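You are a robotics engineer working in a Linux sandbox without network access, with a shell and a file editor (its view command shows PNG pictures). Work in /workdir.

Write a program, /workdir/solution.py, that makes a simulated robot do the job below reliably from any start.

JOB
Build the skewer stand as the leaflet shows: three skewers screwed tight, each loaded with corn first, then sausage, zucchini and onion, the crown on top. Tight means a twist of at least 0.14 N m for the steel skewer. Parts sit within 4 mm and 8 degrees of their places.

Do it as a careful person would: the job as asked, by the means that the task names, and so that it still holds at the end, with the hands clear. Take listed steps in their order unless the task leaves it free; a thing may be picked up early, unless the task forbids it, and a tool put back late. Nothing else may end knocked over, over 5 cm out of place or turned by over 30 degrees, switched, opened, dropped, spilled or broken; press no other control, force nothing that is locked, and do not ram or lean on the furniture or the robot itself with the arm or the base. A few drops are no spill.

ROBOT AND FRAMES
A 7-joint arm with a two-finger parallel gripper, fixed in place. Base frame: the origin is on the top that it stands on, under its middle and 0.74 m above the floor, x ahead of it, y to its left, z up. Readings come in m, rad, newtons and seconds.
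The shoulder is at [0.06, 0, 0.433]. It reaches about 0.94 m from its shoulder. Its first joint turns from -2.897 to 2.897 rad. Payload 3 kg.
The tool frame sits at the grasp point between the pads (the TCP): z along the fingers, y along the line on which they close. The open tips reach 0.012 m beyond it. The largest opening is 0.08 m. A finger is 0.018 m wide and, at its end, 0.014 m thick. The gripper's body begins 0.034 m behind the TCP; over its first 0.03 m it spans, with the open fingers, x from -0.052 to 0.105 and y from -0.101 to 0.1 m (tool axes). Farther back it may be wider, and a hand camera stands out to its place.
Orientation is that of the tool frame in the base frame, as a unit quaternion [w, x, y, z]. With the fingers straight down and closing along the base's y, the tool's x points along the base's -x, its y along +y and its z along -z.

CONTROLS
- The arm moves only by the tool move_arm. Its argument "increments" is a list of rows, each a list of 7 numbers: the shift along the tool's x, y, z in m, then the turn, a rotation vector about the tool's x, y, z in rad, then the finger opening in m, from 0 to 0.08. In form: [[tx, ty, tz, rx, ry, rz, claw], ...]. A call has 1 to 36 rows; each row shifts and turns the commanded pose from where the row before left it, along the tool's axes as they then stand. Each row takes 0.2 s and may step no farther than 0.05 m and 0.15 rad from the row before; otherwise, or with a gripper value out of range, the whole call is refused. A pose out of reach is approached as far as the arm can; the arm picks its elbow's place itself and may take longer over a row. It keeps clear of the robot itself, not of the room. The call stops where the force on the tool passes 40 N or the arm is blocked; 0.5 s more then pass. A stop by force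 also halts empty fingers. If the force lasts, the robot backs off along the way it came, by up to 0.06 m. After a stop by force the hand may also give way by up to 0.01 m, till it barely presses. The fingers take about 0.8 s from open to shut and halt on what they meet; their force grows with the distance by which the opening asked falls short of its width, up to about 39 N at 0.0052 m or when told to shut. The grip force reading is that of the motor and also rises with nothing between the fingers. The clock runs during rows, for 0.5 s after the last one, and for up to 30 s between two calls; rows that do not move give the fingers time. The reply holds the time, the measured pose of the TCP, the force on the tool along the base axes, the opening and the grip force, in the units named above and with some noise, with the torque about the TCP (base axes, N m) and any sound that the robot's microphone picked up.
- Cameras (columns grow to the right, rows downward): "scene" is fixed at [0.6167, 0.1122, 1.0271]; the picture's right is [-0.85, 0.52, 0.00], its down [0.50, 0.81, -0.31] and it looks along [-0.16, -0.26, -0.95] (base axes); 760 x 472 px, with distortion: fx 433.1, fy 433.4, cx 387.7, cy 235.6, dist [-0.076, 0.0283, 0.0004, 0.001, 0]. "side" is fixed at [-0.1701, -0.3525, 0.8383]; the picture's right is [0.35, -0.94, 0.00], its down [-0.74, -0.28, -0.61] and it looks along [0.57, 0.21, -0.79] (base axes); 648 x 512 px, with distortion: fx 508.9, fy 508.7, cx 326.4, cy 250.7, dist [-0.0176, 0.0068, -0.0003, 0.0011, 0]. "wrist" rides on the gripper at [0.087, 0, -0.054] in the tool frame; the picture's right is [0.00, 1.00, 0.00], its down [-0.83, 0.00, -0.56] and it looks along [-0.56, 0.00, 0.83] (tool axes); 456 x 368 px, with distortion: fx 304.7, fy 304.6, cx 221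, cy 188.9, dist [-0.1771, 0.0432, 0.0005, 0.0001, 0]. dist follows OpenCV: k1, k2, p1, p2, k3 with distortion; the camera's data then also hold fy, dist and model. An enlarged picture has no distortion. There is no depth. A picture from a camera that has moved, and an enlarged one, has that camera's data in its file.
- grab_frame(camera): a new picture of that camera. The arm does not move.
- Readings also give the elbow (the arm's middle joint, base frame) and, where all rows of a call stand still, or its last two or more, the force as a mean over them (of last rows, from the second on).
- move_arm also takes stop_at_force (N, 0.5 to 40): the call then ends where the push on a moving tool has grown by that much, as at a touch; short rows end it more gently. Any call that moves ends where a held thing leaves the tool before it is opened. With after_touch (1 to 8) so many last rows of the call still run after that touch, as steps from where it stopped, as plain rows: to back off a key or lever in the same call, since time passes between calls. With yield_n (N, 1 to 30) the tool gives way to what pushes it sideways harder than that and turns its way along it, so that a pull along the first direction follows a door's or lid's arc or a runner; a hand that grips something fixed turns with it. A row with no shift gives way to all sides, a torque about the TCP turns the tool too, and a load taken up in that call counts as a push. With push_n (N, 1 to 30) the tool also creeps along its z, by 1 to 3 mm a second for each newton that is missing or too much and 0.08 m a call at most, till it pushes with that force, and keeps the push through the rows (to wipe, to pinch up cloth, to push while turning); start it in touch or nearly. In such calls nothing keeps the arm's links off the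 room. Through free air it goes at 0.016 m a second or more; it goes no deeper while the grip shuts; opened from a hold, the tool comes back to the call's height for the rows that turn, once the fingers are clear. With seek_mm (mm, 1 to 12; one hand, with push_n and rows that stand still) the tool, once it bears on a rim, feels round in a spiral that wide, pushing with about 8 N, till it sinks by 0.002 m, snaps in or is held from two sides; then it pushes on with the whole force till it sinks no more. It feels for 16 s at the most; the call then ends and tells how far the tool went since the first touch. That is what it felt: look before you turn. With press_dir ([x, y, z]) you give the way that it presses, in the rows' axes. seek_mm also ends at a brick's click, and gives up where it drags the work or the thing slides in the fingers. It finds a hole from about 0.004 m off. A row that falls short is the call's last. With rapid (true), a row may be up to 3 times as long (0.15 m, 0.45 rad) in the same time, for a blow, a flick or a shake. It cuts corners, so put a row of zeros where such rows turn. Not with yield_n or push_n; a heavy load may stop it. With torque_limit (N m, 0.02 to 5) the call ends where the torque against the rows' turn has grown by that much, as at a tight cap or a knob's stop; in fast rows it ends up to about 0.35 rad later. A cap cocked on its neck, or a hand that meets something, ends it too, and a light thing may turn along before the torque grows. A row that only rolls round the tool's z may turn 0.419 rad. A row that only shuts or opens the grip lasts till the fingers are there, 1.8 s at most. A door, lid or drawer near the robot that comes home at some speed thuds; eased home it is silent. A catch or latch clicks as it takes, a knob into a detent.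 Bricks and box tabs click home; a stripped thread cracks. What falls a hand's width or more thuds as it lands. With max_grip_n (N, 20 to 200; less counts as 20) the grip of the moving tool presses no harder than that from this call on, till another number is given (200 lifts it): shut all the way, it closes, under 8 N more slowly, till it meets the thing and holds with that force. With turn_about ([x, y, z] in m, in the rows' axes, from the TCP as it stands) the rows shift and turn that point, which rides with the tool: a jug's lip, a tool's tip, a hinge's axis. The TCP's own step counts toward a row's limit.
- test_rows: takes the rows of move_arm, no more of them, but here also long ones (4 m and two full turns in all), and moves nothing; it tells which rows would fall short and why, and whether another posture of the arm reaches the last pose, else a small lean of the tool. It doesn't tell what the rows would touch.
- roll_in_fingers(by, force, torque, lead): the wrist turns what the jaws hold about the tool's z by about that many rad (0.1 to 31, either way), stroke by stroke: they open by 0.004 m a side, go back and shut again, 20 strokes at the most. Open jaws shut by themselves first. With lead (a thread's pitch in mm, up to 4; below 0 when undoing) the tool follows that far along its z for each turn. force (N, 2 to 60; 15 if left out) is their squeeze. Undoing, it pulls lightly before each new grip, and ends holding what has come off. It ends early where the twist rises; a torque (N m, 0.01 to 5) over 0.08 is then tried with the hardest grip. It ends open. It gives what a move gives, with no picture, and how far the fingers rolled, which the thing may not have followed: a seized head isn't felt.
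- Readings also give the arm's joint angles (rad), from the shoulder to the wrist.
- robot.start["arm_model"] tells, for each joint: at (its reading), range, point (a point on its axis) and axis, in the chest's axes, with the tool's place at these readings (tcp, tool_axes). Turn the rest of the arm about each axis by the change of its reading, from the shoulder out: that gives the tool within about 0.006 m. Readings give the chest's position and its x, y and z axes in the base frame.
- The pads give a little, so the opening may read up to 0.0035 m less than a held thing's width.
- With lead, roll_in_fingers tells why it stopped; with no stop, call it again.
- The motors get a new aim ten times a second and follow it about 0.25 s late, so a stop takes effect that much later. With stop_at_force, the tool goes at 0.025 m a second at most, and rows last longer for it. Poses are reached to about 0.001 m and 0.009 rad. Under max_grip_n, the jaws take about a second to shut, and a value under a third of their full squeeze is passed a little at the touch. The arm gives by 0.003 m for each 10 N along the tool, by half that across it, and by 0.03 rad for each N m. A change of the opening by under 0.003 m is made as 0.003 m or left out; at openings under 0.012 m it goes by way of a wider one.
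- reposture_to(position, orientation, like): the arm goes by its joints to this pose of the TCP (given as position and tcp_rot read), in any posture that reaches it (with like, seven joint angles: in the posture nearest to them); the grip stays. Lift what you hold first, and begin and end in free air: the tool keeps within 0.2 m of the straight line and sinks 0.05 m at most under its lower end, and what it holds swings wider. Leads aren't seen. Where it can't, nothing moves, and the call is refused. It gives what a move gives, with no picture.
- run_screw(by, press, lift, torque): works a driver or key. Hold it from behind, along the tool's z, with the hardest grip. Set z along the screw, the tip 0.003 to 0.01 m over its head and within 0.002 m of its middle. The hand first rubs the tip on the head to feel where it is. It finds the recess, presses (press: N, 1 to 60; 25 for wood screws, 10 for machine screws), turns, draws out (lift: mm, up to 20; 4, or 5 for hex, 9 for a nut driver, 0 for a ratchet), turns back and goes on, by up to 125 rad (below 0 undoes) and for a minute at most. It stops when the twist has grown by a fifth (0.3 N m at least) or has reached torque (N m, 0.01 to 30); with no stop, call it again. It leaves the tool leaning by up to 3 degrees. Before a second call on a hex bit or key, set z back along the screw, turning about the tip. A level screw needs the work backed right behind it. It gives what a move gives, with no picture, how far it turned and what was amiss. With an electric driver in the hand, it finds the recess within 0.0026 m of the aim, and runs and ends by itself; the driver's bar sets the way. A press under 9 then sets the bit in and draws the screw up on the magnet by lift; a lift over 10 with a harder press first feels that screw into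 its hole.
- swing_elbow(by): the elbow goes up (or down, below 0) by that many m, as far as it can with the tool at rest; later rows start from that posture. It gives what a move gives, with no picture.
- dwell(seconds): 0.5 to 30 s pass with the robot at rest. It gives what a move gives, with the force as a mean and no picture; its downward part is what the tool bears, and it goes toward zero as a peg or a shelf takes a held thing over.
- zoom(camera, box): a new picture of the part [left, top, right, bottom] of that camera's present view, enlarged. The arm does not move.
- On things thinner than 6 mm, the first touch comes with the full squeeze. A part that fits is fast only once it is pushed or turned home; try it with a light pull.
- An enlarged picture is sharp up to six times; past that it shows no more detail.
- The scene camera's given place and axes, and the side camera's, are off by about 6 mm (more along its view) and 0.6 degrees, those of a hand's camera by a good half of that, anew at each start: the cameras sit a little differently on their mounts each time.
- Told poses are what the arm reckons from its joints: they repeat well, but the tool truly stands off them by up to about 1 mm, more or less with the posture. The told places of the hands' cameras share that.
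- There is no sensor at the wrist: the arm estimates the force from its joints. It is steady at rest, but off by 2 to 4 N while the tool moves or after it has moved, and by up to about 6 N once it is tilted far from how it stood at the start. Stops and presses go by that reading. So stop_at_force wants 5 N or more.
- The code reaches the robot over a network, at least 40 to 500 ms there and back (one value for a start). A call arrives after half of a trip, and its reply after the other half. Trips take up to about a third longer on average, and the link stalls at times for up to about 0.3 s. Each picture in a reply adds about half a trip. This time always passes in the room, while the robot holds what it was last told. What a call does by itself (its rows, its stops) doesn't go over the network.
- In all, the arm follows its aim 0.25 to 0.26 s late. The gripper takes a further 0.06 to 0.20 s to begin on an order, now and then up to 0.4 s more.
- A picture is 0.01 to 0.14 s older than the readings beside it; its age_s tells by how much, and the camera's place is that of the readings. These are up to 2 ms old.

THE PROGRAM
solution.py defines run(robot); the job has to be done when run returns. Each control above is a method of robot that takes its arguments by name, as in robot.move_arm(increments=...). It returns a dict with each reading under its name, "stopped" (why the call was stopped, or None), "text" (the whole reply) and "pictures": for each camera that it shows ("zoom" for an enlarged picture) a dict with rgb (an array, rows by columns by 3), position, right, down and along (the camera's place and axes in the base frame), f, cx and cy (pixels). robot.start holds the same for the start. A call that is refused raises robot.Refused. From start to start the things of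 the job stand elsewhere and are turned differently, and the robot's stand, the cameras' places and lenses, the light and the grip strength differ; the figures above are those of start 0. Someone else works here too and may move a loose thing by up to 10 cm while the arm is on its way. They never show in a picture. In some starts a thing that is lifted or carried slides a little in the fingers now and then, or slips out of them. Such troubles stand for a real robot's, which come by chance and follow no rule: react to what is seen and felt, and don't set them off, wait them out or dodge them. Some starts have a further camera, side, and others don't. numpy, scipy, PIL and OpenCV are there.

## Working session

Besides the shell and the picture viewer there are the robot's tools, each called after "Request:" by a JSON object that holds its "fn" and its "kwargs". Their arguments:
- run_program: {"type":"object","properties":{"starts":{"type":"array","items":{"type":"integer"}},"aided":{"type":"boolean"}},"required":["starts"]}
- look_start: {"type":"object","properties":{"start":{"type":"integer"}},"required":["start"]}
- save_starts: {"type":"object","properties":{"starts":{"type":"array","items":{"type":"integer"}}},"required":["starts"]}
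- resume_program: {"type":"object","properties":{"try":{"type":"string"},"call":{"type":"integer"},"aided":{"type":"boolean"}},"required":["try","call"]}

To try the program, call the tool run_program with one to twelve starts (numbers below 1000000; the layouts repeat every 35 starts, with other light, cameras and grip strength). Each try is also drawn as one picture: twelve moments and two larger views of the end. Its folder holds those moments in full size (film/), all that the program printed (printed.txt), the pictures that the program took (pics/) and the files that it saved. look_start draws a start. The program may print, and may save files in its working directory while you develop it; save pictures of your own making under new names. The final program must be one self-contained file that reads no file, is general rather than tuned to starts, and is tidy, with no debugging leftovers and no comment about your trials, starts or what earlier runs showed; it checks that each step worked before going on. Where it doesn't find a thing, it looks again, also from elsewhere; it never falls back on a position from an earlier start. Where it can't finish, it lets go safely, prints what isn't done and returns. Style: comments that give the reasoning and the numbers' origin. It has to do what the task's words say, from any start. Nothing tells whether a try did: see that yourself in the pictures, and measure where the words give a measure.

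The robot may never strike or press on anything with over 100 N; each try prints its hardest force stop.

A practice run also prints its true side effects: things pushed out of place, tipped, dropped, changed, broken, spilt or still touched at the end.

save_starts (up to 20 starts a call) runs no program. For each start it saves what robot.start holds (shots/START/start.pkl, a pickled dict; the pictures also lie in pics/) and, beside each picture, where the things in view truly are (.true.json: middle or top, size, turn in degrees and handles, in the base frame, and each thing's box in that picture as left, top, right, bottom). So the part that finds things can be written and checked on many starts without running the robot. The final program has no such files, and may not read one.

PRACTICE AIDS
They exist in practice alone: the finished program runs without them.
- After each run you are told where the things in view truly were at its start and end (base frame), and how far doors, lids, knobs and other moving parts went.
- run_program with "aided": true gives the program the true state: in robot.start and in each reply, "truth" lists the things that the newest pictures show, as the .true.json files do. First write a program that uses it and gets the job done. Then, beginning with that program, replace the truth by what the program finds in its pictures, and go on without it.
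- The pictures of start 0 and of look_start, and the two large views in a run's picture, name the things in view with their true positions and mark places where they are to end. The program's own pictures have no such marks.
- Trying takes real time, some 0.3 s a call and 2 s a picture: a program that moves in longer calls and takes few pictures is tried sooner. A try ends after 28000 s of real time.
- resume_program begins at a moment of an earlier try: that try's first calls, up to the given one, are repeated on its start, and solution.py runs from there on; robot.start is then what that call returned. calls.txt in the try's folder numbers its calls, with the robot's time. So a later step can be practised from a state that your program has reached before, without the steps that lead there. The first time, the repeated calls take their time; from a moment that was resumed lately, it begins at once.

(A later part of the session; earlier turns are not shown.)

```bash
cd /workdir; cat src/f_world.py src/d_fit.py src/c_room.py
```

```text
# ---------------------------------------------------------------------------- clearance

SHOULDER = np.array([0.06, 0.0, 0.433])  # from the robot's description
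# Twist is the hand's heading less that of the arm; at 0 the camera is on the robot's side.
# The last joint allows -119 to 209 degrees, of which 14 at each end are kept in reserve.
TWIST_MIDDLE, TWIST_PLAY = np.radians(45), np.radians(150)
PLATE = np.array([[-0.19, -0.13, 0.06], [0.157, 0.217, 0.102]])  # the robot's foot plate
THIRDS = np.array([pose(turn=k * TURN / 3 * UP) for k in range(3)])
AMPLE = 0.03  # any wider gap is as good as this one


class Box:
    """A block in some frame's axes, with its edges rounded by a radius."""

    def __init__(self, low, high, frame=np.eye(4), rounding=0.0):
        self.pose, self.rounding = frame @ pose(np.add(low, high) / 2), rounding
        self.half = (np.subtract(high, low) / 2 - rounding).clip(0)
        self.corners = place(self.pose, np.unique(self.half * list(product((-1, 1), repeat=3)), axis=0))

    def distance_within(self, points):
        """Distance of points given in the block's own axes; below 0 inside."""
        beyond = abs(points) - self.half
        return np.linalg.norm(beyond.clip(0), axis=-1) + beyond.max(-1).clip(max=0) - self.rounding

    def distance(self, points):
        return self.distance_within(place(inverse(self.pose), points))

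    def rim(self, step):
        """Points round the edge of the top."""
        corners = self.corners[[1, 5, 7, 3, 1]]
        return np.vstack([line(start, end, step) for start, end in zip(corners, corners[1:])])


def hand_boxes(opening):
    """The hand and wrist in tool axes."""
    boxes = [
        Box((-0.022, -0.102, -0.10), (0.022, 0.102, -0.034), rounding=0.008),  # body
        Box((-0.053, -0.015, -0.083), (-0.02, 0.015, -0.045), rounding=0.003),  # cable socket
        Box((0.02, -0.005, -0.098), (0.085, 0.005, -0.071)),  # camera stalk
        Box((-0.013,) * 3, (0.013,) * 3, pose((0.094, 0, -0.068), (0, -0.597, 0))),  # camera
        Box((-0.044, -0.044, -0.156), (0.044, 0.044, -0.104), rounding=0.026),  # last link
        Box((-0.03, -0.094, -0.145), (0.03, 0, -0.10), rounding=0.02),  # its grip
        Box((-0.007, 0.03, -0.128), (0.007, 0.098, -0.09), rounding=0.007),  # the cable
        Box((-0.046, -0.046, -0.30), (0.046, 0.046, -0.11), rounding=0.046),  # its motor
    ]
    for side in (pose(), pose(turn=np.pi * UP)):
        boxes.append(Box((-0.009, opening / 2, -0.012), (0.009, opening / 2 + 0.014, 0.012), side))
        boxes.append(Box((-0.011, opening / 2, -0.037), (0.011, opening / 2 + 0.027, -0.012), side))
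    return boxes


def drums(kind):
    """A part as upright cylinders: the middle of each one's underside, its radius and its height."""
    if kind in FOODS:
        return [(np.zeros(3), *FOODS[kind][:2])]
    if kind == "skewer":
        return [(np.zeros(3), FOOT_RADIUS, FOOT_HEIGHT), (np.zeros(3), ROD_RADIUS, SKEWER_LENGTH)]
    if kind == "pan":
        return ([(np.zeros(3), PAN_RADIUS, PAN_HEIGHT)]
                + [((HANDLE_END - 0.01, side * (HANDLE_SIDE - 0.01), 0), 0.011, PAN_HEIGHT) for side in (-1, 1)]
                + [(stud, ROD_RADIUS, STUD_TOP) for stud in -circle(STUD_CIRCLE, 0, 3)])
    return ([(np.zeros(3), KNOB_RADIUS, KNOB_TOP)]
            + [(ring, RING_RADIUS, RING_HEIGHT) for ring in circle(STUD_CIRCLE, 0, 3)]
            + [(arm, 0.007, 2 * RING_HEIGHT) for arm in circle(STUD_CIRCLE / 2, 0, 3)])


def part_boxes(kind, frame):
    return [Box((-radius, -radius, 0), (radius, radius, height), frame @ pose(middle), min(radius, height) / 2.5)
            for middle, radius, height in drums(kind)]


@cache
def part_points(kind):
    """Points on a part's surface, 0.012 apart at most, so that no finger fits between."""
    return np.vstack([circle(radius, z, 3 + int(radius / 0.002), middle)
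                      for middle, radius, height in drums(kind) for z in line([0], [height], 0.012)[:, 0]])


def hide_part(view, kind, frame):
    for middle, radius, height in drums(kind):
        view.hide(place(frame, np.vstack([circle(radius + 0.002, z, 12, middle) for z in (-0.001, height + 0.002)])))


class Posture:
    """The arm's posture for each of some tool poses, with the elbow up or swung to the left.

    The lengths are those of the arm's model: 0.327 from shoulder to elbow, 0.393 on to the
    wrist, 0.088 across to the last joint and 0.207 along that to the TCP. The forearm's own
    axis runs 0.212 rad steeper than the line from elbow to wrist.
    """
    UPPER, FORE, STRETCHED = 0.3266, 0.3928, 0.7194

    def __init__(self, tools, swing=0.0):
        axis = tools[:, :3, 2]
        behind = tools[:, :3, 3] - 0.207 * axis
        hinge = left = unit(np.cross(UP, behind - SHOULDER))
        for _ in range(4):
            aside = unit(np.cross(hinge, axis))
            wrist = behind + 0.088 * aside
            span = np.linalg.norm(wrist - SHOULDER, axis=1, keepdims=True)
            out, left = (wrist - SHOULDER) / span, unit(np.cross(UP, wrist - SHOULDER))
            above = np.cos(swing) * np.cross(out, left) + np.sin(swing) * left
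            left = np.cross(above, out)
            bend = np.arccos(((span ** 2 + self.FORE ** 2 - self.UPPER ** 2) / (2 * span * self.FORE)).clip(-1, 1))
            forearm = np.cos(bend + 0.212) * out - np.sin(bend + 0.212) * above
            # Where forearm and tool are nearly in line, the elbow gives way instead of the hinge.
            across = np.cross(forearm, axis)
            hinge = unit(across * np.sign(dot(across, left)) + 0.25 * left)
        elbow = wrist - self.FORE * (np.cos(bend) * out - np.sin(bend) * above)
        self.wrist, self.span = wrist, span[:, 0]
        self.wrist_bend = np.arctan2(dot(np.cross(forearm, axis), hinge), dot(forearm, axis))[:, 0]
        self.twist = np.arctan2(-dot(tools[:, :3, 0], hinge), dot(tools[:, :3, 0], aside))[:, 0]
        balls = [(wrist - back * forearm + side * hinge, 0.05)  # the forearm bulges to the left
                 for back in (0, 0.08, 0.16) for side in (0, 0.04, 0.08)]
        # Rather than bend the wrist backward, the arm may roll its forearm round the tool's axis.
        for roll in np.outer((-1.9, -1.3, -0.65, 0.65, 1.3, 1.9), ramp(self.wrist_bend, 0.15, -0.2)):
            bulge = behind + Rotation.from_rotvec(roll[:, None] * axis).apply(wrist + 0.08 * hinge - behind)
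            balls.append((bulge, 0.05))
        balls += [(wrist - back * forearm, 0.065) for back in (0.24, 0.32)]
        balls += [(elbow + side * left, 0.07) for side in (-0.05, 0.05)]
        self.balls = np.stack([centre for centre, _ in balls], 1)
        self.radii = np.array([radius for _, radius in balls])

    def possible(self):
        """Whether the joints allow each pose: their ranges in the model, less a margin."""
        return ((self.span > 0.222) & (self.span < self.STRETCHED - 0.003) & (self.wrist_bend > -0.45)
                & (abs(wrap(self.twist - TWIST_MIDDLE)) < TWIST_PLAY))


class Room:
    """What stands fast: blocks, and points on the thin things that could poke the hand's flat sides."""

    def __init__(self, corner, leaflet, board):
        self.corner, self.frames = corner, (leaflet, board)
        slope = pose((LEAFLET_FOOT, 0, 0), (0, -LEAFLET_LEAN, 0))
        length = LEAFLET_TOP / np.cos(LEAFLET_LEAN)
        self.card = Box((-0.006, LEAFLET_FROM, 0), (0, LEAFLET_TO, length), leaflet @ slope)
        self.prop = Box((-0.13, LEAFLET_FROM + OVERHANG, 0), (0, LEAFLET_TO - OVERHANG, length), leaflet @ slope)
        self.board, self.plate = Box(*BOARD, board), Box(*PLATE)
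        self.fixtures = [
            Box((-1, -1, -1), (2, 0, 2), corner),  # side wall
            Box((-1, -1, -1), (-0.005, 2, 2), corner),  # back wall
            Box((-1, 0.3, 0.23), (0.03, 2, 2), corner),  # its window frame
            self.card, self.prop,
            Box((-0.13, WORK_WIDTH, 0), (0, 2, length), corner @ slope),  # the other leaflet
            Box((0, WORK_WIDTH, 0), (0.52, 2, 0.13), corner),  # the jars
        ]
        self.robot = [self.plate, Box((-0.085, -0.085, -0.43), (0.085, 0.085, 0.1), pose(SHOULDER), 0.085)]
        inward = line([0], [OVERHANG], 0.01)[:, 0]
        ends = product([-0.002], [*LEAFLET_FROM + inward, *LEAFLET_TO - inward], line([0], [length], 0.01)[:, 0])
        self.points = np.vstack([place(leaflet @ slope, list(ends))]
                                + [self.plate.rim(0.012) - drop * UP for drop in (0, 0.04)])

    def distance(self, points, blocks=None):
        return np.min([block.distance(points) for block in blocks or self.fixtures + self.robot], 0)

    def headroom(self, points):
        """How far points are above the table or the cutting board."""
        return np.minimum(points[..., 2], self.board.distance(points))

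    def past_board(self, points):
        """How far points lie beyond the board's edge, seen from above; below 0 on the board."""
        return (abs(place(inverse(self.board.pose), points)) - self.board.half)[..., :2].max(-1)

    def flat(self, frame):
        """A part's pose, laid flat on the board or, at least half a foot's radius from it, on the table."""
        height = BOARD_HEIGHT * (self.past_board(frame[:3, 3]) < FOOT_RADIUS / 2)
        return pose((*frame[:2, 3], height), heading(frame[:3, 0]) * UP)

    def rests(self, kind, frame):
        """How a part seen about here may lie, the likeliest first: flat, or propped on the board's edge."""
        spot, found = frame[:3, 3] * [1, 1, 0], [self.flat(frame)]
        local, half, beyond = place(inverse(self.board.pose), spot) * [1, 1, 0], self.board.half, self.past_board(spot)
        if kind in FOODS and FOOT_RADIUS / 2 < beyond < FOODS[kind].radius + 0.015:
            radius, height = FOODS[kind][:2]
            outward = self.board.pose[:3, :3] @ unit((local - local.clip(0.01 - half, half - 0.01)) * [1, 1, 0])
            # Propped up, its top face lies about 0.007 farther out than its underside.
            lean = np.arctan(BOARD_HEIGHT / (radius + np.clip(beyond - 0.007, 0, radius)))
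            propped = pose(spot + np.sin(lean) * (radius * UP - height * outward), lean * np.cross(UP, outward))
            found.insert(0 if beyond < radius + 0.003 else 1, propped)
        return found

    def in_line(self, eye, point):
        """Whether neither the leaflet nor the plate lies between an eye and a point."""
        return self.distance(line(eye, point, 0.005), [self.card, self.prop, self.plate]).min() > 0

    def on_table(self, point, margin=0.0):
        x, y, _ = place(inverse(self.corner), point)
        return margin < x < TABLE_DEPTH - margin and margin < y < WORK_WIDTH - margin

    def above_table(self, tools, boxes):
        """For each tool pose, whether the boxes stay clear of the table and of the board with its rim."""
        gap = least_over_corners(self.headroom, tools, boxes).clip(max=0.002)
        return narrowed(gap, self.board.rim(0.004), tools, boxes) > 0.0015

    def clearance(self, tools, boxes, points):
        """For each tool pose, the least gap from arm and boxes to the room or these points."""
        gap = least_over_corners(self.distance, tools, boxes).clip(max=AMPLE)
        points = np.vstack([points, self.points])
        tall = cKDTree(points[points[:, 2] > PLATE[1, 2] + 0.001])
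        for swing in (-0.15, 0.3):  # on the way down the elbow drifts, mostly to the left
            arm = Posture(tools, swing)
            to_arm = np.minimum(self.distance(arm.balls, self.fixtures), tall.query(arm.balls)[0]) - arm.radii
            gap = np.minimum(gap, to_arm.min(1))
        return narrowed(gap, points, tools, boxes)


def least_over_corners(distance, tools, boxes):
    """For each tool pose, the least of a distance over the rounded corners of these boxes."""
    corners = np.vstack([box.corners for box in boxes])
    rounding = np.concatenate([np.full(len(box.corners), box.rounding) for box in boxes])
    return (distance(corners @ tools[:, :3, :3].transpose(0, 2, 1) + tools[:, None, :3, 3]) - rounding).min(1)


def narrowed(gap, points, tools, boxes):
    """Each tool pose's gap, or the distance from its boxes to these points if that is less."""
    gap, tree = gap.copy(), cKDTree(points)
    for box in boxes:
        # Only points that could narrow the gap count, and none where the hand is deep in something.
        frames = tools @ box.pose
        reach = (np.linalg.norm(box.half) + box.rounding + gap.clip(0)) * (gap > -0.01)
        near = tree.query_ball_point(frames[:, :3, 3], reach, return_sorted=False)
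        owner = np.repeat(np.arange(len(tools)), [len(some) for some in near])
        offset = points[np.fromiter(chain(*near), int)] - frames[owner, :3, 3]
        np.minimum.at(gap, owner, box.distance_within(np.einsum("ni,nij->nj", offset, frames[owner, :3, :3])))
    return gap


# ---------------------------------------------------------------------------- fitting outlines

# A shape is a function of the eye's place (in the shape's axes) that lists the edges in sight.
# Walking along an edge, its inside is on the left. The contrast says how brightness, warmth
# and pinkness change from the inside out; ANY takes whatever change there is.
ANY, BRIGHTER, DARKER, WARMER, COOLER = (0, 0, 0), (1, 0, 0), (-1, 0, 0), (0, 1, 0), (0, -1, 0)
TONE_AXES = np.array([[1 / 3, 1 / 3, 1 / 3], [1, 0, -1], [1, -2, 1]])
CLEAR_EDGE = 0.12  # change over two pixels; grain alone stays under half of it
Fit = namedtuple("Fit", "pose support count")


def edge(points, along, contrast):
    return np.hstack([points, np.broadcast_to(along, np.shape(points)),
                      np.broadcast_to(contrast, np.shape(points))])


def straight_edge(start, end, contrast, step=0.002):
    return edge(line(start, end, step), np.subtract(end, start), contrast)


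def round_edge(radius, height, contrast, centre=(0, 0, 0), count=48, keep=None):
    """A level circle; keep picks its points by their outward directions and places."""
    outward, points = circle(1, 0, count), circle(radius, height, count, centre)
    edges = edge(points, np.cross(UP, outward), contrast)
    return edges if keep is None else edges[keep(outward, points)]


def facing(eye, low, high):
    """Picks the points of a circle by the cosine between their outward direction and the eye."""
    def keep(outward, points):
        sight = (eye - points) / np.linalg.norm(eye - points, axis=1, keepdims=True)
        cosine = (outward * sight).sum(1)
        return (cosine >= low) & (cosine <= high)
    return keep


class Probe:
    """Strength of the picture's edges across each point of a shape, as a view shows it."""

    def __init__(self, view, shape, frame, reach):
        edges = shape(place(inverse(frame), view.eye))
        body, along, contrast = edges[:, :3], edges[:, 3:6], edges[:, 6:]
        pixels = view.pixels(place(frame, body))
        tangent = view.pixels(place(frame, body + 1e-4 * along)) - pixels
        tangent /= np.linalg.norm(tangent, axis=1, keepdims=True) + 1e-12
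        normal = tangent[:, ::-1] * [-1, 1]
        depth = np.linalg.norm(place(frame, body) - view.eye, axis=1)
        self.scale = np.median(depth) / view.focal[0]  # m for each pixel
        self.half = int(np.clip(reach / self.scale, 3, 45))
        across = np.arange(-self.half - 1, self.half + 2)[None, :, None] * normal[:, None]
        strips = [view.read(pixels[:, None] + across + side * tangent[:, None]) for side in (-1.5, 0, 1.5)]
        rgb, seen = np.mean([strip[0] for strip in strips], 0), strips[1][1]
        slope = (rgb[:, 2:] - rgb[:, :-2]) / (rgb.mean(1, keepdims=True) + 8) @ TONE_AXES.T
        strength = np.where(contrast.any(1)[:, None], (slope * contrast[:, None]).sum(2),
                            np.linalg.norm(slope * [1, 0.7, 0.5], axis=2))
        strength *= seen[:, 2:] & seen[:, :-2]
        use = seen[:, self.half - 1:self.half + 4].all(1)
        self.strength, self.use = strength[use], use
        # How far each point moves across its edge, in pixels, as the shape's pose (six
        # numbers) and the camera's seat (six more) change.
        nudges = [pose(step[:3], step[3:]) for step in np.eye(6) * 1e-5]
        moved = [view.pixels(place(frame @ nudge, body)) for nudge in nudges]
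        moved += [view.pixels(place(frame, body), view.camera.error @ nudge) for nudge in nudges]
        self.gain = ((np.array(moved) - pixels) * normal).sum(2).T[use] / 1e-5

    def score(self, changes, blur):
        """For each trial change, how much edge there is within blur (m) of the moved points."""
        width = max(blur / self.scale, 0.5)
        near = cv2.dilate(self.strength.clip(0, 2.5 * CLEAR_EDGE), np.ones((1, 1 + 2 * int(width / 2))))
        near = cv2.GaussianBlur(near, (2 * int(width) + 3, 1), width / 2 + 0.3)
        near[:, [0, -1]] = 0
        index = np.round(changes @ self.gain.T).astype(int).clip(-self.half, self.half) + self.half
        return near[np.arange(len(near)), index].sum(1)

    def peaks(self):
        """Where the best edge lies for each point (m, outward), and whether it is a clear one."""
        strength, rows = self.strength, np.arange(len(self.strength))
        offset = np.arange(-self.half, self.half + 1)
        index = (strength * np.exp(-0.5 * (offset / self.half) ** 2))[:, 1:-1].argmax(1) + 1
        before, peak, after = (strength[rows, index + k] for k in (-1, 0, 1))
        fine = 0.5 * (after - before) / np.maximum(2 * peak - before - after, 1e-6)
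        clear = (peak > CLEAR_EDGE / 2) & (peak >= before) & (peak >= after)
        return (offset[index] + fine.clip(-0.5, 0.5)) * self.scale, clear * ramp(peak, 0, CLEAR_EDGE)


def fit(shape, guess, views, doubt, reach, seat_doubt=np.zeros(6), slack=0.0004):
    """Move a shape from its guessed pose till its edges lie on those in the views.

    doubt holds the spreads of the guess (shifts, then turns, in the shape's axes; 0 holds
    one fast) and reach how far its edges may be off. With seat_doubt the camera's seat is
    corrected too. slack is how far a real edge may lie from the ideal one.
    """
    camera, seat = views[0].camera, views[0].camera.error
    spread, change = np.r_[doubt, seat_doubt], np.zeros(12)

    def probes(within):
        camera.error = seat @ pose(change[6:9], change[9:])
        frame = guess @ pose(change[:3], change[3:6])
        found = (Probe(view, shape, frame, within) for view in views)
        return frame, [probe for probe in found if len(probe.gain) >= 8]

    # Textures hold many false edges, so random trials of the whole outline come first,
    # ever closer round the best so far.
    random = np.random.default_rng(0)
    for share in (1, 0.5, 0.25):
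        seen = probes(reach * share)[1]
        trials = random.normal(size=(1500, 12)) * spread * share
        trials[0] = 0
        score = sum((probe.score(trials, reach * share / 5) for probe in seen), np.zeros(len(trials)))
        change += trials[score.argmax()]
    # Then least squares. Errors along an outline are not independent: a view counts as a
    # dozen points, however many were read.
    for share in (4, 3, 2, 1.5, 1, 1):
        normal, right = np.eye(12), -change / np.maximum(spread, 1e-12)
        for probe in probes(max(2 * slack * share, 0.0))[1]:
            offset, clear = probe.peaks()
            limit = max(slack, probe.scale / 2)
            weight = clear / (1 + (offset / (limit * share)) ** 2) ** 2 * 12 / len(offset) / limit ** 2
            gain = probe.gain * probe.scale * spread
            normal, right = normal + gain.T * weight @ gain, right + gain.T * weight @ offset
        change += np.linalg.solve(normal, right) * spread
    frame, seen = probes(2 * slack)
    hits = [(clear > 0.5) & (abs(offset) < max(2 * slack, 1.2 * probe.scale))
            for probe in seen for offset, clear in [probe.peaks()]]
    hits = np.concatenate(hits + [np.zeros(0)])
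    return Fit(frame, hits.mean() if len(hits) else 0.0, len(hits))


def likelier(near, wide):
    """A wide search always finds a few more edges in the background, so it has to win clearly."""
    return wide if wide.support > near.support + 0.2 else near


# ---------------------------------------------------------------------------- the room

def plan_of(views, cell):
    """A plan of the table's plane: each cell has the tones of the view most nearly above."""
    points = plan_grid((0.3, 0.0), 0.95, cell, 0.0)
    nearest = np.full(points.shape[:2], np.inf)
    layers = np.zeros((3, *nearest.shape), np.float32)
    for view in views:
        tones = view.tones(points)
        distance = np.where(tones.seen, apart(points, view.eye), np.inf)
        layers = np.where(distance < nearest, tones[:3], layers)
        nearest = np.minimum(nearest, distance)
    return points, Tones(*layers, np.isfinite(nearest))


def wood_colour(views):
    """Warmth and pinkness of the table: of all bright colours near the robot, the commonest."""
    points, plan = plan_of(views, 0.01)
    near = plan.seen & (apart(points, (0, 0)) < 0.6)
    near &= plan.bright > np.percentile(plan.bright[near], 80) - 0.7
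    near &= plan.warm > np.percentile(plan.warm[near], 35)
    return views[0].camera.wood + [np.median(plan.warm[near]), np.median(plan.pink[near])]


# The table stands in a corner. Its own axes start there: x along the side wall, y along the
# back wall. The leaflet, an A3 card, leans towards the back wall on a narrower prop.
TABLE_DEPTH = 0.795
LEAFLET_FROM, LEAFLET_TO, LEAFLET_FOOT = 0.238, 0.661, 0.19
LEAFLET_LEAN, LEAFLET_TOP, OVERHANG = np.radians(30), 0.264, 0.06
LEAFLET = np.array([(LEAFLET_FOOT - height * np.tan(LEAFLET_LEAN), side, height) for side, height in (
    (LEAFLET_FROM, 0), (LEAFLET_TO, 0), (LEAFLET_TO, LEAFLET_TOP), (LEAFLET_FROM, LEAFLET_TOP))])
BOARD_HEIGHT = 0.009
BOARD = np.array([[0.207, 0.112, -0.01], [0.498, 0.33, BOARD_HEIGHT]])  # the cutting board
WORK_WIDTH = 0.92  # beyond it stand the jars and the leaflet of another job
BORDERS = [  # where the wood ends at something pale, with the wood on the left
    ((0.05, 0, 0), (TABLE_DEPTH - 0.02, 0, 0)),
    ((LEAFLET_FOOT, LEAFLET_TO, 0), (LEAFLET_FOOT, LEAFLET_FROM, 0)),
    ((-0.005, 0.95, 0), (-0.005, 0.02, 0)),
]


def find_corner(views):
    """The pose of the table's corner, from a search of all places and headings."""
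    cell = 0.01
    points, plan = plan_of(views, cell)
    wood = np.where(plan.seen, ramp(plan.warm, -0.4, -0.15) - 0.5, 0).astype(np.float32)
    wood[plan.warm > 0.55] = 0  # floor and cupboards are browner still and tell nothing
    best_score, best = -np.inf, None
    for angle in np.radians(np.arange(0, 360, 2)):
        pattern = np.zeros((201, 201), np.float32)
        for (start, end), step in product(BORDERS, (-4, -3, -2, -1, 1, 2, 3, 4)):
            inward = level(heading(np.subtract(end, start)) + TURN / 4)
            strip = place(pose(turn=angle * UP), line(start, end, cell) + step * cell * inward)
            column, row, _ = np.round(strip / cell).astype(int).T + 100
            pattern[row, column] = np.sign(step)
        score = cv2.filter2D(wood, -1, pattern, borderType=cv2.BORDER_CONSTANT)
        if score.max() > best_score:
            best_score, best = score.max(), pose(points.reshape(-1, 3)[score.argmax()], angle * UP)
    return best


def corner_shape(eye):
    """The foot of the side wall and of the leaflet: the two that the hand comes close to."""
    return np.vstack([straight_edge(start, end, COOLER, 0.006) for start, end in BORDERS[:2]])


def leaflet_shape(eye):
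    a, b, c, d = LEAFLET
    return np.vstack([straight_edge(a, b, WARMER, 0.008), straight_edge(b, c, DARKER, 0.004),
                      straight_edge(c, d, ANY, 0.008), straight_edge(d, a, DARKER, 0.004)])


def board_shape(eye):
    corners = Box(*BOARD).corners[[1, 5, 7, 3, 1]]
    return np.vstack([straight_edge(start, end, WARMER, 0.006) for start, end in zip(corners, corners[1:])])


def find_room(views):
    """Leaflet and board stand square to the walls, but not always in the same place."""
    corner = fit(corner_shape, find_corner(views), views, (0.01, 0.01, 0, 0, 0, 0.025), 0.03, slack=0.002).pose
    leaflet = fit(leaflet_shape, corner, views, (0.005, 0.025, 0, 0, 0, 0.005), 0.06, slack=0.002).pose
    board = fit(board_shape, corner, views, (0.012, 0.012, 0, 0, 0, 0.005), 0.03, slack=0.002).pose
    return Room(corner, leaflet, board)
```

```bash
cd /workdir; cat dev/lib.py dev/rig.py dev/t94.py dev/t87.py dev/trace.py dev/mk.py dev/sub.py dev/brief.sh; ls dev/e*.py | tail -5; ls -d */ | head -50
```

```text
import sys, glob, pickle, json
sys.path.insert(0,'/workdir/dev')
exec(''.join(open(f).read() for f in sorted(glob.glob('/workdir/src/[a-y]_*.py'))))
from mont import mont
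from data import truth
np.set_printoptions(precision=4,suppress=True,linewidth=200)
def surveys(only=None):
    out={}
    for f in sorted(glob.glob('/workdir/runs/01[34]_start*/log.pkl')):
        s=int(f.split('start')[1].split('/')[0])
        if only and s not in only: continue
        log,st=pickle.load(open(f,'rb')); cam=Camera(st)
        out[s]=[View(c,cam,0.08) for l,c,t in log]
    return out
def bgr(v,s=1,gam=0.8):
    return cv2.resize((255*(v.rgb[:,:,::-1]/255.)**gam).astype(np.uint8),None,fx=s,fy=s,interpolation=cv2.INTER_CUBIC)
def dots(im,q,s=1,col=(0,0,255),r=0):
    for p in q: cv2.circle(im,tuple(np.round((p+0.5)*s-0.5).astype(int)),r,col,-1)
def show(L,cols,w): mont(L,'/workdir/pics/v.png',cols,w)
KIND={'corn wheel':'corn','sausage slice':'sausage','zucchini slice':'zucchini','onion slice':'onion','steel skewer':'skewer','skewer crown':'crown','skewer pan':'pan'}
def true_pose(t,room=None):
    k=KIND[t['name']]; c=np.array(t['centre']); yaw=np.radians(t['yaw'])
    if k=='pan': return pose(c*[1,1,0],(yaw-np.pi/2)*UP)@pose((-0.0117,0,0))
    if k=='crown': return pose(c-0.017*UP,(yaw+np.pi/2)*UP)@pose((-0.0105,0,0))
    P=pose(c)
    if t['tilt']>3 and room is not None and k in FOODS:
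        l=place(inverse(room.frames[1]),c); d=np.r_[l[:2]-BOARD[0,:2],BOARD[1,:2]-l[:2]]; i=d.argmin()
        out=room.corner[:3,:3]@[[-1,0,0],[0,-1,0],[1,0,0],[0,1,0]][i]
        P=pose(c,np.cross(UP,out)*np.radians(t['tilt']))
    return P@pose(-(FOODS[k].height if k in FOODS else SKEWER_LENGTH)/2*UP)
def true_layout(s):
    room=Room(*pickle.load(open('/workdir/dev/rooms.pkl','rb'))[s]); T=[t for t in truth(s) if t['name'] in KIND]
    lay=Layout(room,[true_pose(t) for t in T if t['name']=='skewer pan'][0])
    lay.loose=[Part(KIND[t['name']],true_pose(t,room)) for t in T if t['name']!='skewer pan']
    return lay
def load(run):
    d=glob.glob(f'/workdir/runs/{run}')[0]; log,st=pickle.load(open(d+'/log.pkl','rb')); cam=Camera(st)
    files=[f for f in sorted(glob.glob(d+'/pics/*_wrist.png'),key=lambda f:int(f.split('/')[-1].split('_')[0])) if '/000_' not in f]
    assert len(files)>=len(log),(len(files),len(log))
    for e,f in zip(log,files):
        e['file']=f; e['view']=View(dict(e['pic'],rgb=cv2.imread(f)[:,:,::-1]),cam,e['opening'])
    return log,st,cam
def offsets(shape,frame,v,reach=0.002):
    """rows: body xyz, along xyz, outward offset (m), clear, for the points in view"""
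    E=shape(place(inverse(frame),v.eye)); tagged=[]
    p=Probe(v,shape,frame,reach); o,c=p.peaks()
    return np.c_[E[p.use,:6],o,c]
def calibrated(run,s):
    log,st,cam=load(run); lay=true_layout(s); cam.wood=wood_colour([e['view'] for e in log[:7]])
    V=[e['view'] for e in log if e['tag'].startswith('pan')]
    f=fit(pan_shape,lay.pan,V,(0.003,0.003,0,0,0,0.03),0.012,seat_doubt=(0.003,0.003,0.007,0.006,0.006,0.006))
    f=fit(pan_shape,f.pose,V,(0.001,0.001,0,0,0,0.01),0.003,seat_doubt=(0.002,0.002,0.002,0.004,0.004,0.004))
    cam.doubt=0.002
    for e in log: e['view']=View(dict(e['pic'],rgb=cv2.imread(e['file'])[:,:,::-1]),cam,e['opening'])
    return log,cam,f.pose
def crop(v,P,size,pts=None,n=380,gam=0.7):
    q=v.pixels(P); h=size*v.focal[0]/np.linalg.norm(P-v.eye)/2; k=2*h/n
    M=np.array([[k,0,q[0]-h],[0,k,q[1]-h]]); im=cv2.warpAffine(bgr(v,1,gam),M,(n,n),flags=cv2.INTER_CUBIC|cv2.WARP_INVERSE_MAP)
    if pts is not None:
        for p in (v.pixels(pts)-q+h)/k: cv2.circle(im,tuple(np.round(p).astype(int).clip(-999,999)),1,(0,0,255),-1)
    return im
def drawn(v,shape,frame,size,z=0.012,**k): return crop(v,place(frame,(0,0,z)),size,place(frame,shape(place(inverse(frame),v.eye))[:,:3]),**k)
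def quick(s):
    """the calibrated views of run 016, from the stored calibration"""
    log,st,cam=load(f'016_start{s}'); cam.error,cam.wood,pan=pickle.load(open('/workdir/dev/cal.pkl','rb'))[s]; cam.doubt=0.002
    for e in log: e['view']=View(dict(e['pic'],rgb=cv2.imread(e['file'])[:,:,::-1]),cam,e['opening'])
    return log,cam,pan
class Replay:
    """views and states of a traced run"""
    def __init__(s,run):
        s.dir=glob.glob(f'/workdir/runs/{run}')[0]; d=pickle.load(open(s.dir+'/states.pkl','rb')); s.states,s.views=d[:2]; s.calls=d[2] if len(d)>2 else None
        s.files=[f for f in sorted(glob.glob(s.dir+'/pics/*_wrist.png'),key=lambda f:int(f.split('/')[-1].split('_')[0])) if '/000_' not in f]
    def state(s,n):
        ks=sorted(s.states); return s.states[max([k for k in ks if k<=n] or ks[:1])]
    def builder(s,n):
        st=s.state(n); b=Builder.__new__(Builder); b.camera=Camera.__new__(Camera); b.camera.__dict__.update(error=st['error'],wood=st['wood'],seat=st['seat'],doubt=0.002)
        L=b.layout=Layout(Room(*st['room']),st['pan']); L.order=st.get('order',(0,1,2)); L.stacks=[list(x) for x in st['stacks']]; L.loose=[Part(*p) for p in st['loose']]
        b.held=st['held'] and Part(*st['held'][:2]); b.in_sight=st['held'] and st['held'][2]; return b
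    def view(s,n,b=None):
        b=b or s.builder(n); k=min(range(len(s.views)),key=lambda k:abs(s.views[k][0]-n)); f=s.files[k]
        j=json.load(open(f[:-4]+'.json')); j['rgb']=cv2.imread(f)[:,:,::-1]
        if len(s.views[k])>2: j.update(s.views[k][2])
        j.setdefault('f',j.get('fx')); return View(j,b.camera,s.views[k][1])
def masked(v): im=bgr(v); im[v.open==0]=im[v.open==0]//2+np.uint8([60,0,0]); return im
def true_at(R,n,room):
    """true parts at call n of an aided run (the newest truth that lists them)"""
    T=next((c[10] for c in R.calls if c[0]>=n and c[10]),None)
    return [Part(KIND[t['name']],true_pose(t,room)) for t in T or [] if t['name'] in KIND and t['name']!='skewer pan']
def fk(s,q):
    """joint points and axes in the base frame"""
    m=pickle.load(open(f'/workdir/shots/{s}/start.pkl','rb'))['arm_model']; T=pose((0,0,0.433)); pts=[];axs=[]
    for k in range(7):
        p,a=np.array(m['point'][k]),unit(np.array(m['axis'][k])); pts.append(place(T,p)); axs.append(T[:3,:3]@a)
        T=T@pose(p,a*(q[k]-m['at'][k]))@pose(-p)
    return np.array(pts),np.array(axs),T@pose(m['tcp'],np.transpose(m['tool_axes']))
def tool_of(c): w,x,y,z=c[4]; return pose(c[3],Rotation.from_quat([x,y,z,w]).as_matrix())
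def restore(robot,run,n):
    S=pickle.load(open(f'/workdir/runs/{run}/states.pkl','rb'))[0]; st=S[max(k for k in S if k<=n)]
    b=Builder.__new__(Builder); b.robot=robot; b.arm=Arm(robot); b.camera=Camera.__new__(Camera); b.camera.__dict__.update(error=st['error'],wood=st['wood'],seat=st['seat'],doubt=0.002)
    L=b.layout=Layout(Room(*st['room']),st['pan']); L.order=st.get('order',(0,1,2)); L.stacks=[list(x) for x in st['stacks']]; L.loose=[Part(*p) for p in st['loose']]
    b.held=st['held'] and Part(*st['held'][:2]); b.in_sight=st['held'] and st['held'][2]; b.surveyed=True; b.way_out=[]; b.to_spin=0
    if b.held: b.arm.opening=0.0
    return b
def yaw(b,i,ref):
    T=b.robot.grab_frame(camera='scene')['truth']
    f=lambda T:[t['yaw'] for t in T if t['name']=='steel skewer' and apart(t['centre'],b.layout.stud(i)[:3,3])<0.02]
    if not f(T): T=T+b.robot.grab_frame(camera='wrist')['truth']
    s=f(T); p=[t for t in T if t['name']=='skewer pan'][0]
    return (int(wrap(ref-(s[0]-p['yaw']),360)) if s else None),p['centre'][:2],p['yaw']
def gripat(side,roll,lean,h,x,z):
    turn = Rotation.align_vectors([UP, (1, 0, 0)], [unit(np.array([lean, roll * side, -1])), (1, 0, 0)],weights=[np.inf, 1])[0].as_matrix()
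    return pose(h * UP, turn) @ pose((-x, 0, -z))
def gripuv(side,roll,lean,u,v,w=0):
    return shifted(gripat(side,roll,lean,0,0,0),(u*1e-3,w*1e-3,v*1e-3))
class Rig:
    def __init__(s,robot,run,n,i,ref,N=200):
        s.b=b=restore(robot,run,n); s.a=b.arm; s.i=i; s.ref=ref; s.N=N
        s.p=b.layout.plan_tighten(i)[0]; b.reach_down([s.p],'foot'); s.frame=s.p.path[0]@inverse(gripat(1,0.13,0.75,0.025,0,0.0105))
    def Y(s): return yaw(s.b,s.i,s.ref)
    def stroke(s,start,ang,step=0.07,**k):
        a=s.a; a.grip(0.0,max_grip_n=s.N); s.o=a.reading['opening']
        a.send(a.rows(s.b.turning(s.i,start,ang,step)),**k); a.grip(0.04); s.b.move([start])
    def loosen(s,start):
        L=s.b.turning(s.i,start,0.26)[-1]; s.b.move([L]); y=s.y
        for _ in range(5):
            if y<-19: break
            s.stroke(L,-min(0.26,np.radians(y+25))); y=s.Y()[0]
        s.y=y
    y=-24
    def test(s,tag,grip,n=3,back=None,**k):
        s.loosen(s.frame@back if back is not None else s.p.path[0]); y0=s.y; start=s.frame@grip
        if not s.a.follow([start],stop_at_force=8): print(tag,'touch'); s.b.move([s.p.path[0]]); return
        for _ in range(n): s.stroke(start,0.26,**k)
        y=s.Y(); s.y=y[0]; print(tag,y0,'->',y[0],'o %.1f'%(s.o*1e3))
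class Rig2:
    def __init__(s,robot,run,n,i,ref,N=200):
        s.b=restore(robot,run,n); s.a=s.b.arm; s.i=i; s.ref=ref; s.N=N; s.y=s.Y()[0]
    def Y(s): return yaw(s.b,s.i,s.ref)
    def at(s,deg): return s.b.turning(s.i,s.start,np.radians(deg)+1e-9)[-1]
    def reach(s,grip,sweep=6):
        b=s.b; y=s.Y(); b.layout.pan=shifted(b.layout.pan,np.r_[np.subtract(y[1],s.p0),0]) if hasattr(s,'p0') and apart(y[1],s.p0)>0.0015 else b.layout.pan
        if not hasattr(s,'p0') or apart(y[1],s.p0)>0.0015: s.p0=y[1]
        p=b.layout.plan_turn(s.i,grip,HOVER-0.025,0.04,[sweep])[0]; b.reach_down([p],'foot'); s.start=p.path[0]; s.pos=0; return p
    def go(s,deg,step=0.13,**k):
        if abs(deg-s.pos)>1e-6: s.b.move([s.at(d) for d in np.linspace(s.pos,deg,2+int(abs(np.radians(deg-s.pos))/step))[1:]],**k); s.pos=deg
    def stroke(s,a,b,step=0.07,**k):
        s.go(a); s.a.grip(0.0,max_grip_n=s.N); s.go(b,step,**k); s.a.grip(0.04); s.y=s.Y()[0]; return s.y
    def loosen(s):
        if s.y<-16: return
        s.reach(gripuv(-1,0.13,0.75,-3,30))
        L=[]
        for a,b in ((45,20),(25,0),(35,10),(45,0),(40,0),(35,0),(45,0),(40,0),(35,0),(45,0),(40,0),(35,0)):
            if s.y<-16: break
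            L.append(s.stroke(a,b,0.14))
        _say(s.b.robot,'  loosened',L); L[-1]>-16 and print('stuck')
        s.go(0); s.b.withdraw()
    def test(s,tag,strokes,grip=None,**k):
        s.loosen(); L=[s.y]; p=s.reach(gripuv(1,0.13,0.75,-6.3,33.4) if grip is None else grip)
        L+=[s.stroke(*x,**k) for x in strokes]; print(tag,L,s.Y()[1:],'gap %.0f'%(p.gap*1e3)); s.go(0); s.b.withdraw()
from lib import *
import time
L=[]
for run,kind,P,sets in (('059_start66','onion',(0.412,-0.425,0.022),[(464,467,472),(484,486,488),(541,544,557),(464,467),(620,622,628)]),('059_start70','zucchini',(0.299,-0.324,0.021),[(493,496,500),(561,564,570),(604,620,625),(493,496),(582,588,593)])):
    R=Replay(run); P=np.array(P); f=FOODS[kind]
    for ns in sets:
        b=R.builder(ns[0]); V=[b.hide_known(R.view(n,b)) for n in ns]
        S=spot_skin(V[0],f); print(np.round(S,3).tolist()); S=min(S,key=lambda p:apart(p,P)); t0=time.time()
        F=fit_by_colour(f,S,V); m=place(F.pose,f.height/2*UP)
        G=fit(SHAPES[kind],F.pose,V,(0.002,0.002,0.002,0.08,0.08,0),0.005); g=place(G.pose,f.height/2*UP)
        print(kind,ns,((m-P)*1e3).round(1),'tilt %.0f head %.0f sup %.2f n %.0f'%(np.degrees(tilt(F.pose)),np.degrees(heading(F.pose[:3,2])),F.support,F.count),'|',((g-P)*1e3).round(1),'tilt %.0f head %.0f sup %.2f'%(np.degrees(tilt(G.pose)),np.degrees(heading(G.pose[:3,2])),G.support),'%.1fs'%(time.time()-t0))
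        L.append(drawn(V[0],SHAPES[kind],F.pose,0.08,n=260))
show(L,5,260)
from lib import *
R=Replay('059_start65'); b=R.builder(10**6); L=b.layout; like=hand_pose((0.4,0,0.21),0); TL=true_layout(30)
C=inverse(L.room.corner)
print('corner',L.room.corner[:2,3],TL.room.corner[:2,3],'leaflet',place(C,L.room.frames[0][:3,3]),place(inverse(TL.room.corner),TL.room.frames[0][:3,3]),'board',place(C,L.room.frames[1][:3,3]),place(inverse(TL.room.corner),TL.room.frames[1][:3,3]))
for p in L.loose: print(p.kind,p.spot,place(C,p.spot),p.belief)
part=[p for p in L.likely() if p.kind=='onion'][0]
others=cKDTree(L.points(part))
for length,angle in product((0.03,0.06,0.09),bearing(part.spot)+np.radians(np.arange(90,271,22.5))):
    rims=np.vstack([circle(0.023,0.005,16,part.spot+share*length*level(angle)) for share in (0.4,0.7,1)])
    pull=length*level(angle); moved=Part('onion',shifted(part.pose,pull)); T=copy(L); T.loose=[moved if o is part else o for o in L.loose]
    ok=np.ptp(L.room.headroom(rims))<0.001; d=L.room.distance(rims).min()
    print(length,(C[:3,:3]@pull).round(3),ok,'%.1f'%(d*1e3),[(round(p.gap*1e3),round(p.merit*1e3)) for p in T.plan_take(moved,like)[:1]] if d>0 else '', [(round(p.gap*1e3),round(p.merit*1e3)) for p in L.plan_drag(part,pull,like)[:1]] if d>0 else '')
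# dev only: prints what the job does, and the truth beside it when aided
import time as _time, traceback as _tb, pickle
np.set_printoptions(precision=4,suppress=True,linewidth=200)
_KIND={'corn wheel':'corn','sausage slice':'sausage','zucchini slice':'zucchini','onion slice':'onion','steel skewer':'skewer','skewer crown':'crown','skewer pan':'pan'}
class _Spy:
    def __init__(s,r): s.r=r; s.start=r.start; s.Refused=r.Refused; s.n=0; s.t=0; s.truth=r.start.get('truth')
    def __getattr__(s,name):
        f=getattr(s.r,name)
        def g(**k):
            s.n+=1; o=f(**k); s.t=o.get('time',s.t)
            if o.get('truth'): s.truth=o['truth']
            _CALLS.append((s.n,s.t,name,*[o.get(k) for k in ('position','tcp_rot','joint angles','wrist_force','wrist_torque','opening','stopped','truth')]))
            heard=[l for l in o['text'].split('\n') if l.startswith('heard')]
            if o.get('stopped') or heard: _say(s,'  !',(o.get('stopped') or '').split(';')[0].replace('the force on the tool changed by as much as was asked','touch')[:150],*heard,'z',o['position'][2],'F',o['wrist_force'])
            return o
        return g
_OUT=open('trace.txt','w'); _CALLS=[]
def _say(r,*a): print('%d/%.0f'%(r.n,r.t),*a,file=_OUT,flush=True)
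def print(*a,_p=print,**k):
    _p(*a,**k)
    if 'file' not in k: _p('>>',*a,file=_OUT,flush=True)
def _near(r,kind,p):
    c=[t for t in (r.truth or []) if _KIND.get(t['name'])==kind]
    if not c: return ''
    t=min(c,key=lambda t:np.linalg.norm(np.array(t['centre'])-p)); return 'true-est %s tilt %s'%(((np.array(t['centre'])-p)*1e3).round(1),t['tilt'])
def _mid(kind,P): return place(P,(0.0105,0,0.017) if kind=='crown' else (0,0,(FOODS[kind].height if kind in FOODS else 0.156)/2))
def _wrap(cls,name,after,before=None):
    f=getattr(cls,name)
    def g(self,*a,**k):
        if before: before(self,*a,**k)
        o=f(self,*a,**k)
        if after: after(self,o,*a,**k)
        return o
    setattr(cls,name,g)
_VIEWS=[]
def _looked(s,v): (_VIEWS.append((s.robot.n,v.opening,dict(position=v.told[:3,3],right=v.told[:3,0],down=v.told[:3,1],along=v.told[:3,2]))),_keep(s))
_wrap(Scout,'look',_looked)
def _state(s):
    L=s.layout
    return dict(error=s.camera.error,wood=s.camera.wood,seat=s.camera.seat,room=(L.room.corner,*L.room.frames),pan=L.pan,order=L.order,stacks=[list(x) for x in L.stacks],loose=[(p.kind,p.pose,p.belief) for p in L.loose],held=s.held and (s.held.kind,s.held.pose,s.in_sight))
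_STATES={}
def _keep(s):
    if s.layout: _STATES[s.robot.n]=_state(s)
def _surveyed(s,o):
    _say(s.robot,'surveyed; seat',(s.camera.error[:3,3]*1e3).round(1),'pan',s.layout.pan[:2,3],_near(s.robot,'pan',place(s.layout.pan,(0.0117,0,0.013))),{k:[round(float(p.belief),1) for p in s.layout.loose if p.kind==k] for k in NEEDED})
_wrap(Scout,'survey',_surveyed)
_wrap(Scout,'locate',lambda s,o,part,views:(len(views)>1 or not o) and _say(s.robot,'  locate',len(views),part.kind,o,part.spot.round(3),'tilt %.0f'%np.degrees(tilt(part.pose)),_near(s.robot,part.kind,_mid(part.kind,part.pose))))
_wrap(Handler,'close_in',lambda s,p,part,*a:_say(s.robot,'  plan gap %.0f lean %.2f r %.2f twist %.0f q3 %.2f'%(p.gap*1e3,np.pi-tilt(p.path[0]),apart(part.spot,SHOULDER),np.degrees(polar(p.path[0])[3]),s.arm.reading['joint angles'][2])))
def _cg(s,view):
    _keep(s); P=view.tool@s.held.pose; now=s.measure_held(view,s.in_sight,0.002); d=inverse(s.in_sight)@now.pose
    _say(s.robot,'  held o',s.arm.reading['opening'],'ref-est',((s.in_sight-s.held.pose)[:3,3]*1e3).round(1),'now-ref',((now.pose-s.in_sight)[:3,3]*1e3).round(1),'%.1f deg s%.2f'%(np.degrees(np.linalg.norm(rotation_vector(d))),now.support),_near(s.robot,s.held.kind,_mid(s.held.kind,P)))
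_wrap(Handler,'check_grip',None,_cg)
_wrap(Scout,'locate_pan',lambda s,o,v:apart(s._pan[:3,3],s.layout.pan[:3,3])>0.0006 and _say(s.robot,'  pan moved',((s.layout.pan-s._pan)[:2,3]*1e3).round(1),'%.2f deg'%np.degrees(rotation_vector(s.layout.pan@inverse(s._pan))[2])),lambda s,v:setattr(s,'_pan',s.layout.pan))
_wrap(Scout,'follow_pan',lambda s,o,**k:_say(s.robot,'  follow_pan',((s.layout.pan-s._pan0)[:2,3]*1e3).round(1),'%.2f deg'%np.degrees(rotation_vector(s.layout.pan@inverse(s._pan0))[2]),_near(s.robot,'pan',place(s.layout.pan,(0.0117,0,0.013)))),lambda s,**k:setattr(s,'_pan0',s.layout.pan))
def _st(a,o,point,target,n): a._aim=(point,target); a._off=(place(a.tool,point)-target)[:2]
_wrap(Arm,'steer',_st)
_wrap(Arm,'sink',lambda a,o,*x,**k:k and _say(a.robot,'  sink off',(a._off*1e3).round(1),'->',((place(a.tool,a._aim[0])-a._aim[1])[:2]*1e3).round(1),'z %.4f'%place(a.tool,a._aim[0])[2]))
_wrap(Arm,'swing_to',None,lambda a,g:a.robot.n>40 and _say(a.robot,'  reposture from',np.round(a.reading['joint angles'],2)))
for _n in ('screw_on','tighten','load','set_down'):
    _wrap(Builder,_n,None,lambda s,*a,_n=_n:(_keep(s),_say(s.robot,_n.upper(),*a)))
def _tr(s,index,*a): _say(s.robot,'  skewer',[(t['centre'][2],t['yaw'],t['tilt']) for t in (s.robot.truth or []) if t['name']=='steel skewer' and apart(t['centre'],s.layout.stud(index)[:3,3])<0.02])
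_wrap(Builder,'screw_on',lambda s,o,i:_tr(s,i)); _wrap(Builder,'tighten',lambda s,o,i:(_tr(s,i),))
_wrap(Builder,'wrench',lambda s,o,*a:_say(s.robot,'  twist %.2f'%o,_CALLS[-4][8]))
_wrap(Scout,'in_place',lambda s,o,part:_say(s.robot,'  in_place',o,'looks',sum(v[0]>s._n0 for v in _VIEWS),_near(s.robot,part.kind,_mid(part.kind,part.pose))),lambda s,p:setattr(s,'_n0',s.robot.n))
def _sw(a):
    out=unit(Posture(a.tool[None]).wrist[0]-SHOULDER); left,e=unit(np.cross(UP,out)),a.reading['elbow']-SHOULDER
    return np.arctan2(e@left,e@np.cross(out,left))
_wrap(Arm,'lift_elbow',lambda a,o:abs(a._s[0])>0.2 and _say(a.robot,'  elbow %.2f -> %.2f q3 %.2f'%(a._s[0],_sw(a),a.reading['joint angles'][2]),((a.tool-a._s[1])[:3,3]*1e3).round(1)),lambda a:setattr(a,'_s',(_sw(a),a.tool)))
_wrap(Layout,'best_pull',lambda s,o,part,like:print('pull',part.kind,o))
_wrap(Layout,'plan_draw',lambda s,o,like:o and print('draw',o[0].work,o[0].gap))
_run=run
def run(robot):
    spy=_Spy(robot); t0=_time.time()
    try: _run(spy)
    except Exception: print(_tb.format_exc())
    finally:
        _say(spy,'END real %.0f cpu %.0f'%(_time.time()-t0,_time.process_time())); pickle.dump((_STATES,_VIEWS,_CALLS),open('states.pkl','wb'))
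# builds solution.py = src + the given dev files
import sys,glob
src=''.join(open(f).read() for f in sorted(glob.glob('/workdir/src/[a-y]_*.py')))
for f in sys.argv[1:]: src+='\n'+open(f).read()
open('/workdir/solution.py','w').write(src)
def sub(p,*pairs):
    p='/workdir/'+p; s=open(p).read()
    for a,b in zip(pairs[::2],pairs[1::2]):
        if isinstance(a,tuple):
            i=s.index(a[0]); j=s.index(a[1],i) if a[1] else len(s); s=s[:i]+b+s[j:]
        else:
            assert a in s,(p,a); s=s.replace(a,b)
    open(p,'w').write(s)
#!/bin/bash
# the unusual lines of a run's traces
for d in /workdir/runs/$1; do echo "== $(basename $d) $(tail -1 $d/trace.txt) pecks: $(awk '/SCREW_ON|LOAD/{if(n>1)printf "%s:%d ",k,n; n=0;k=$2$3} /sink off/{n++} END{if(n>1)printf "%s:%d",k,n}' $d/trace.txt)"
grep -B${2:-0} -A${3:-0} ">>\|left the tool\|blocked\|limit at\|in_place False\|crack" $d/trace.txt | cut -c1-175; done
dev/e5.py
dev/e6.py
dev/e7.py
dev/e8.py
dev/e9.py
dev/
pics/
runs/
shots/
src/
src_022/
src_027/
src_035/
src_046/
src_058/
start0/
```

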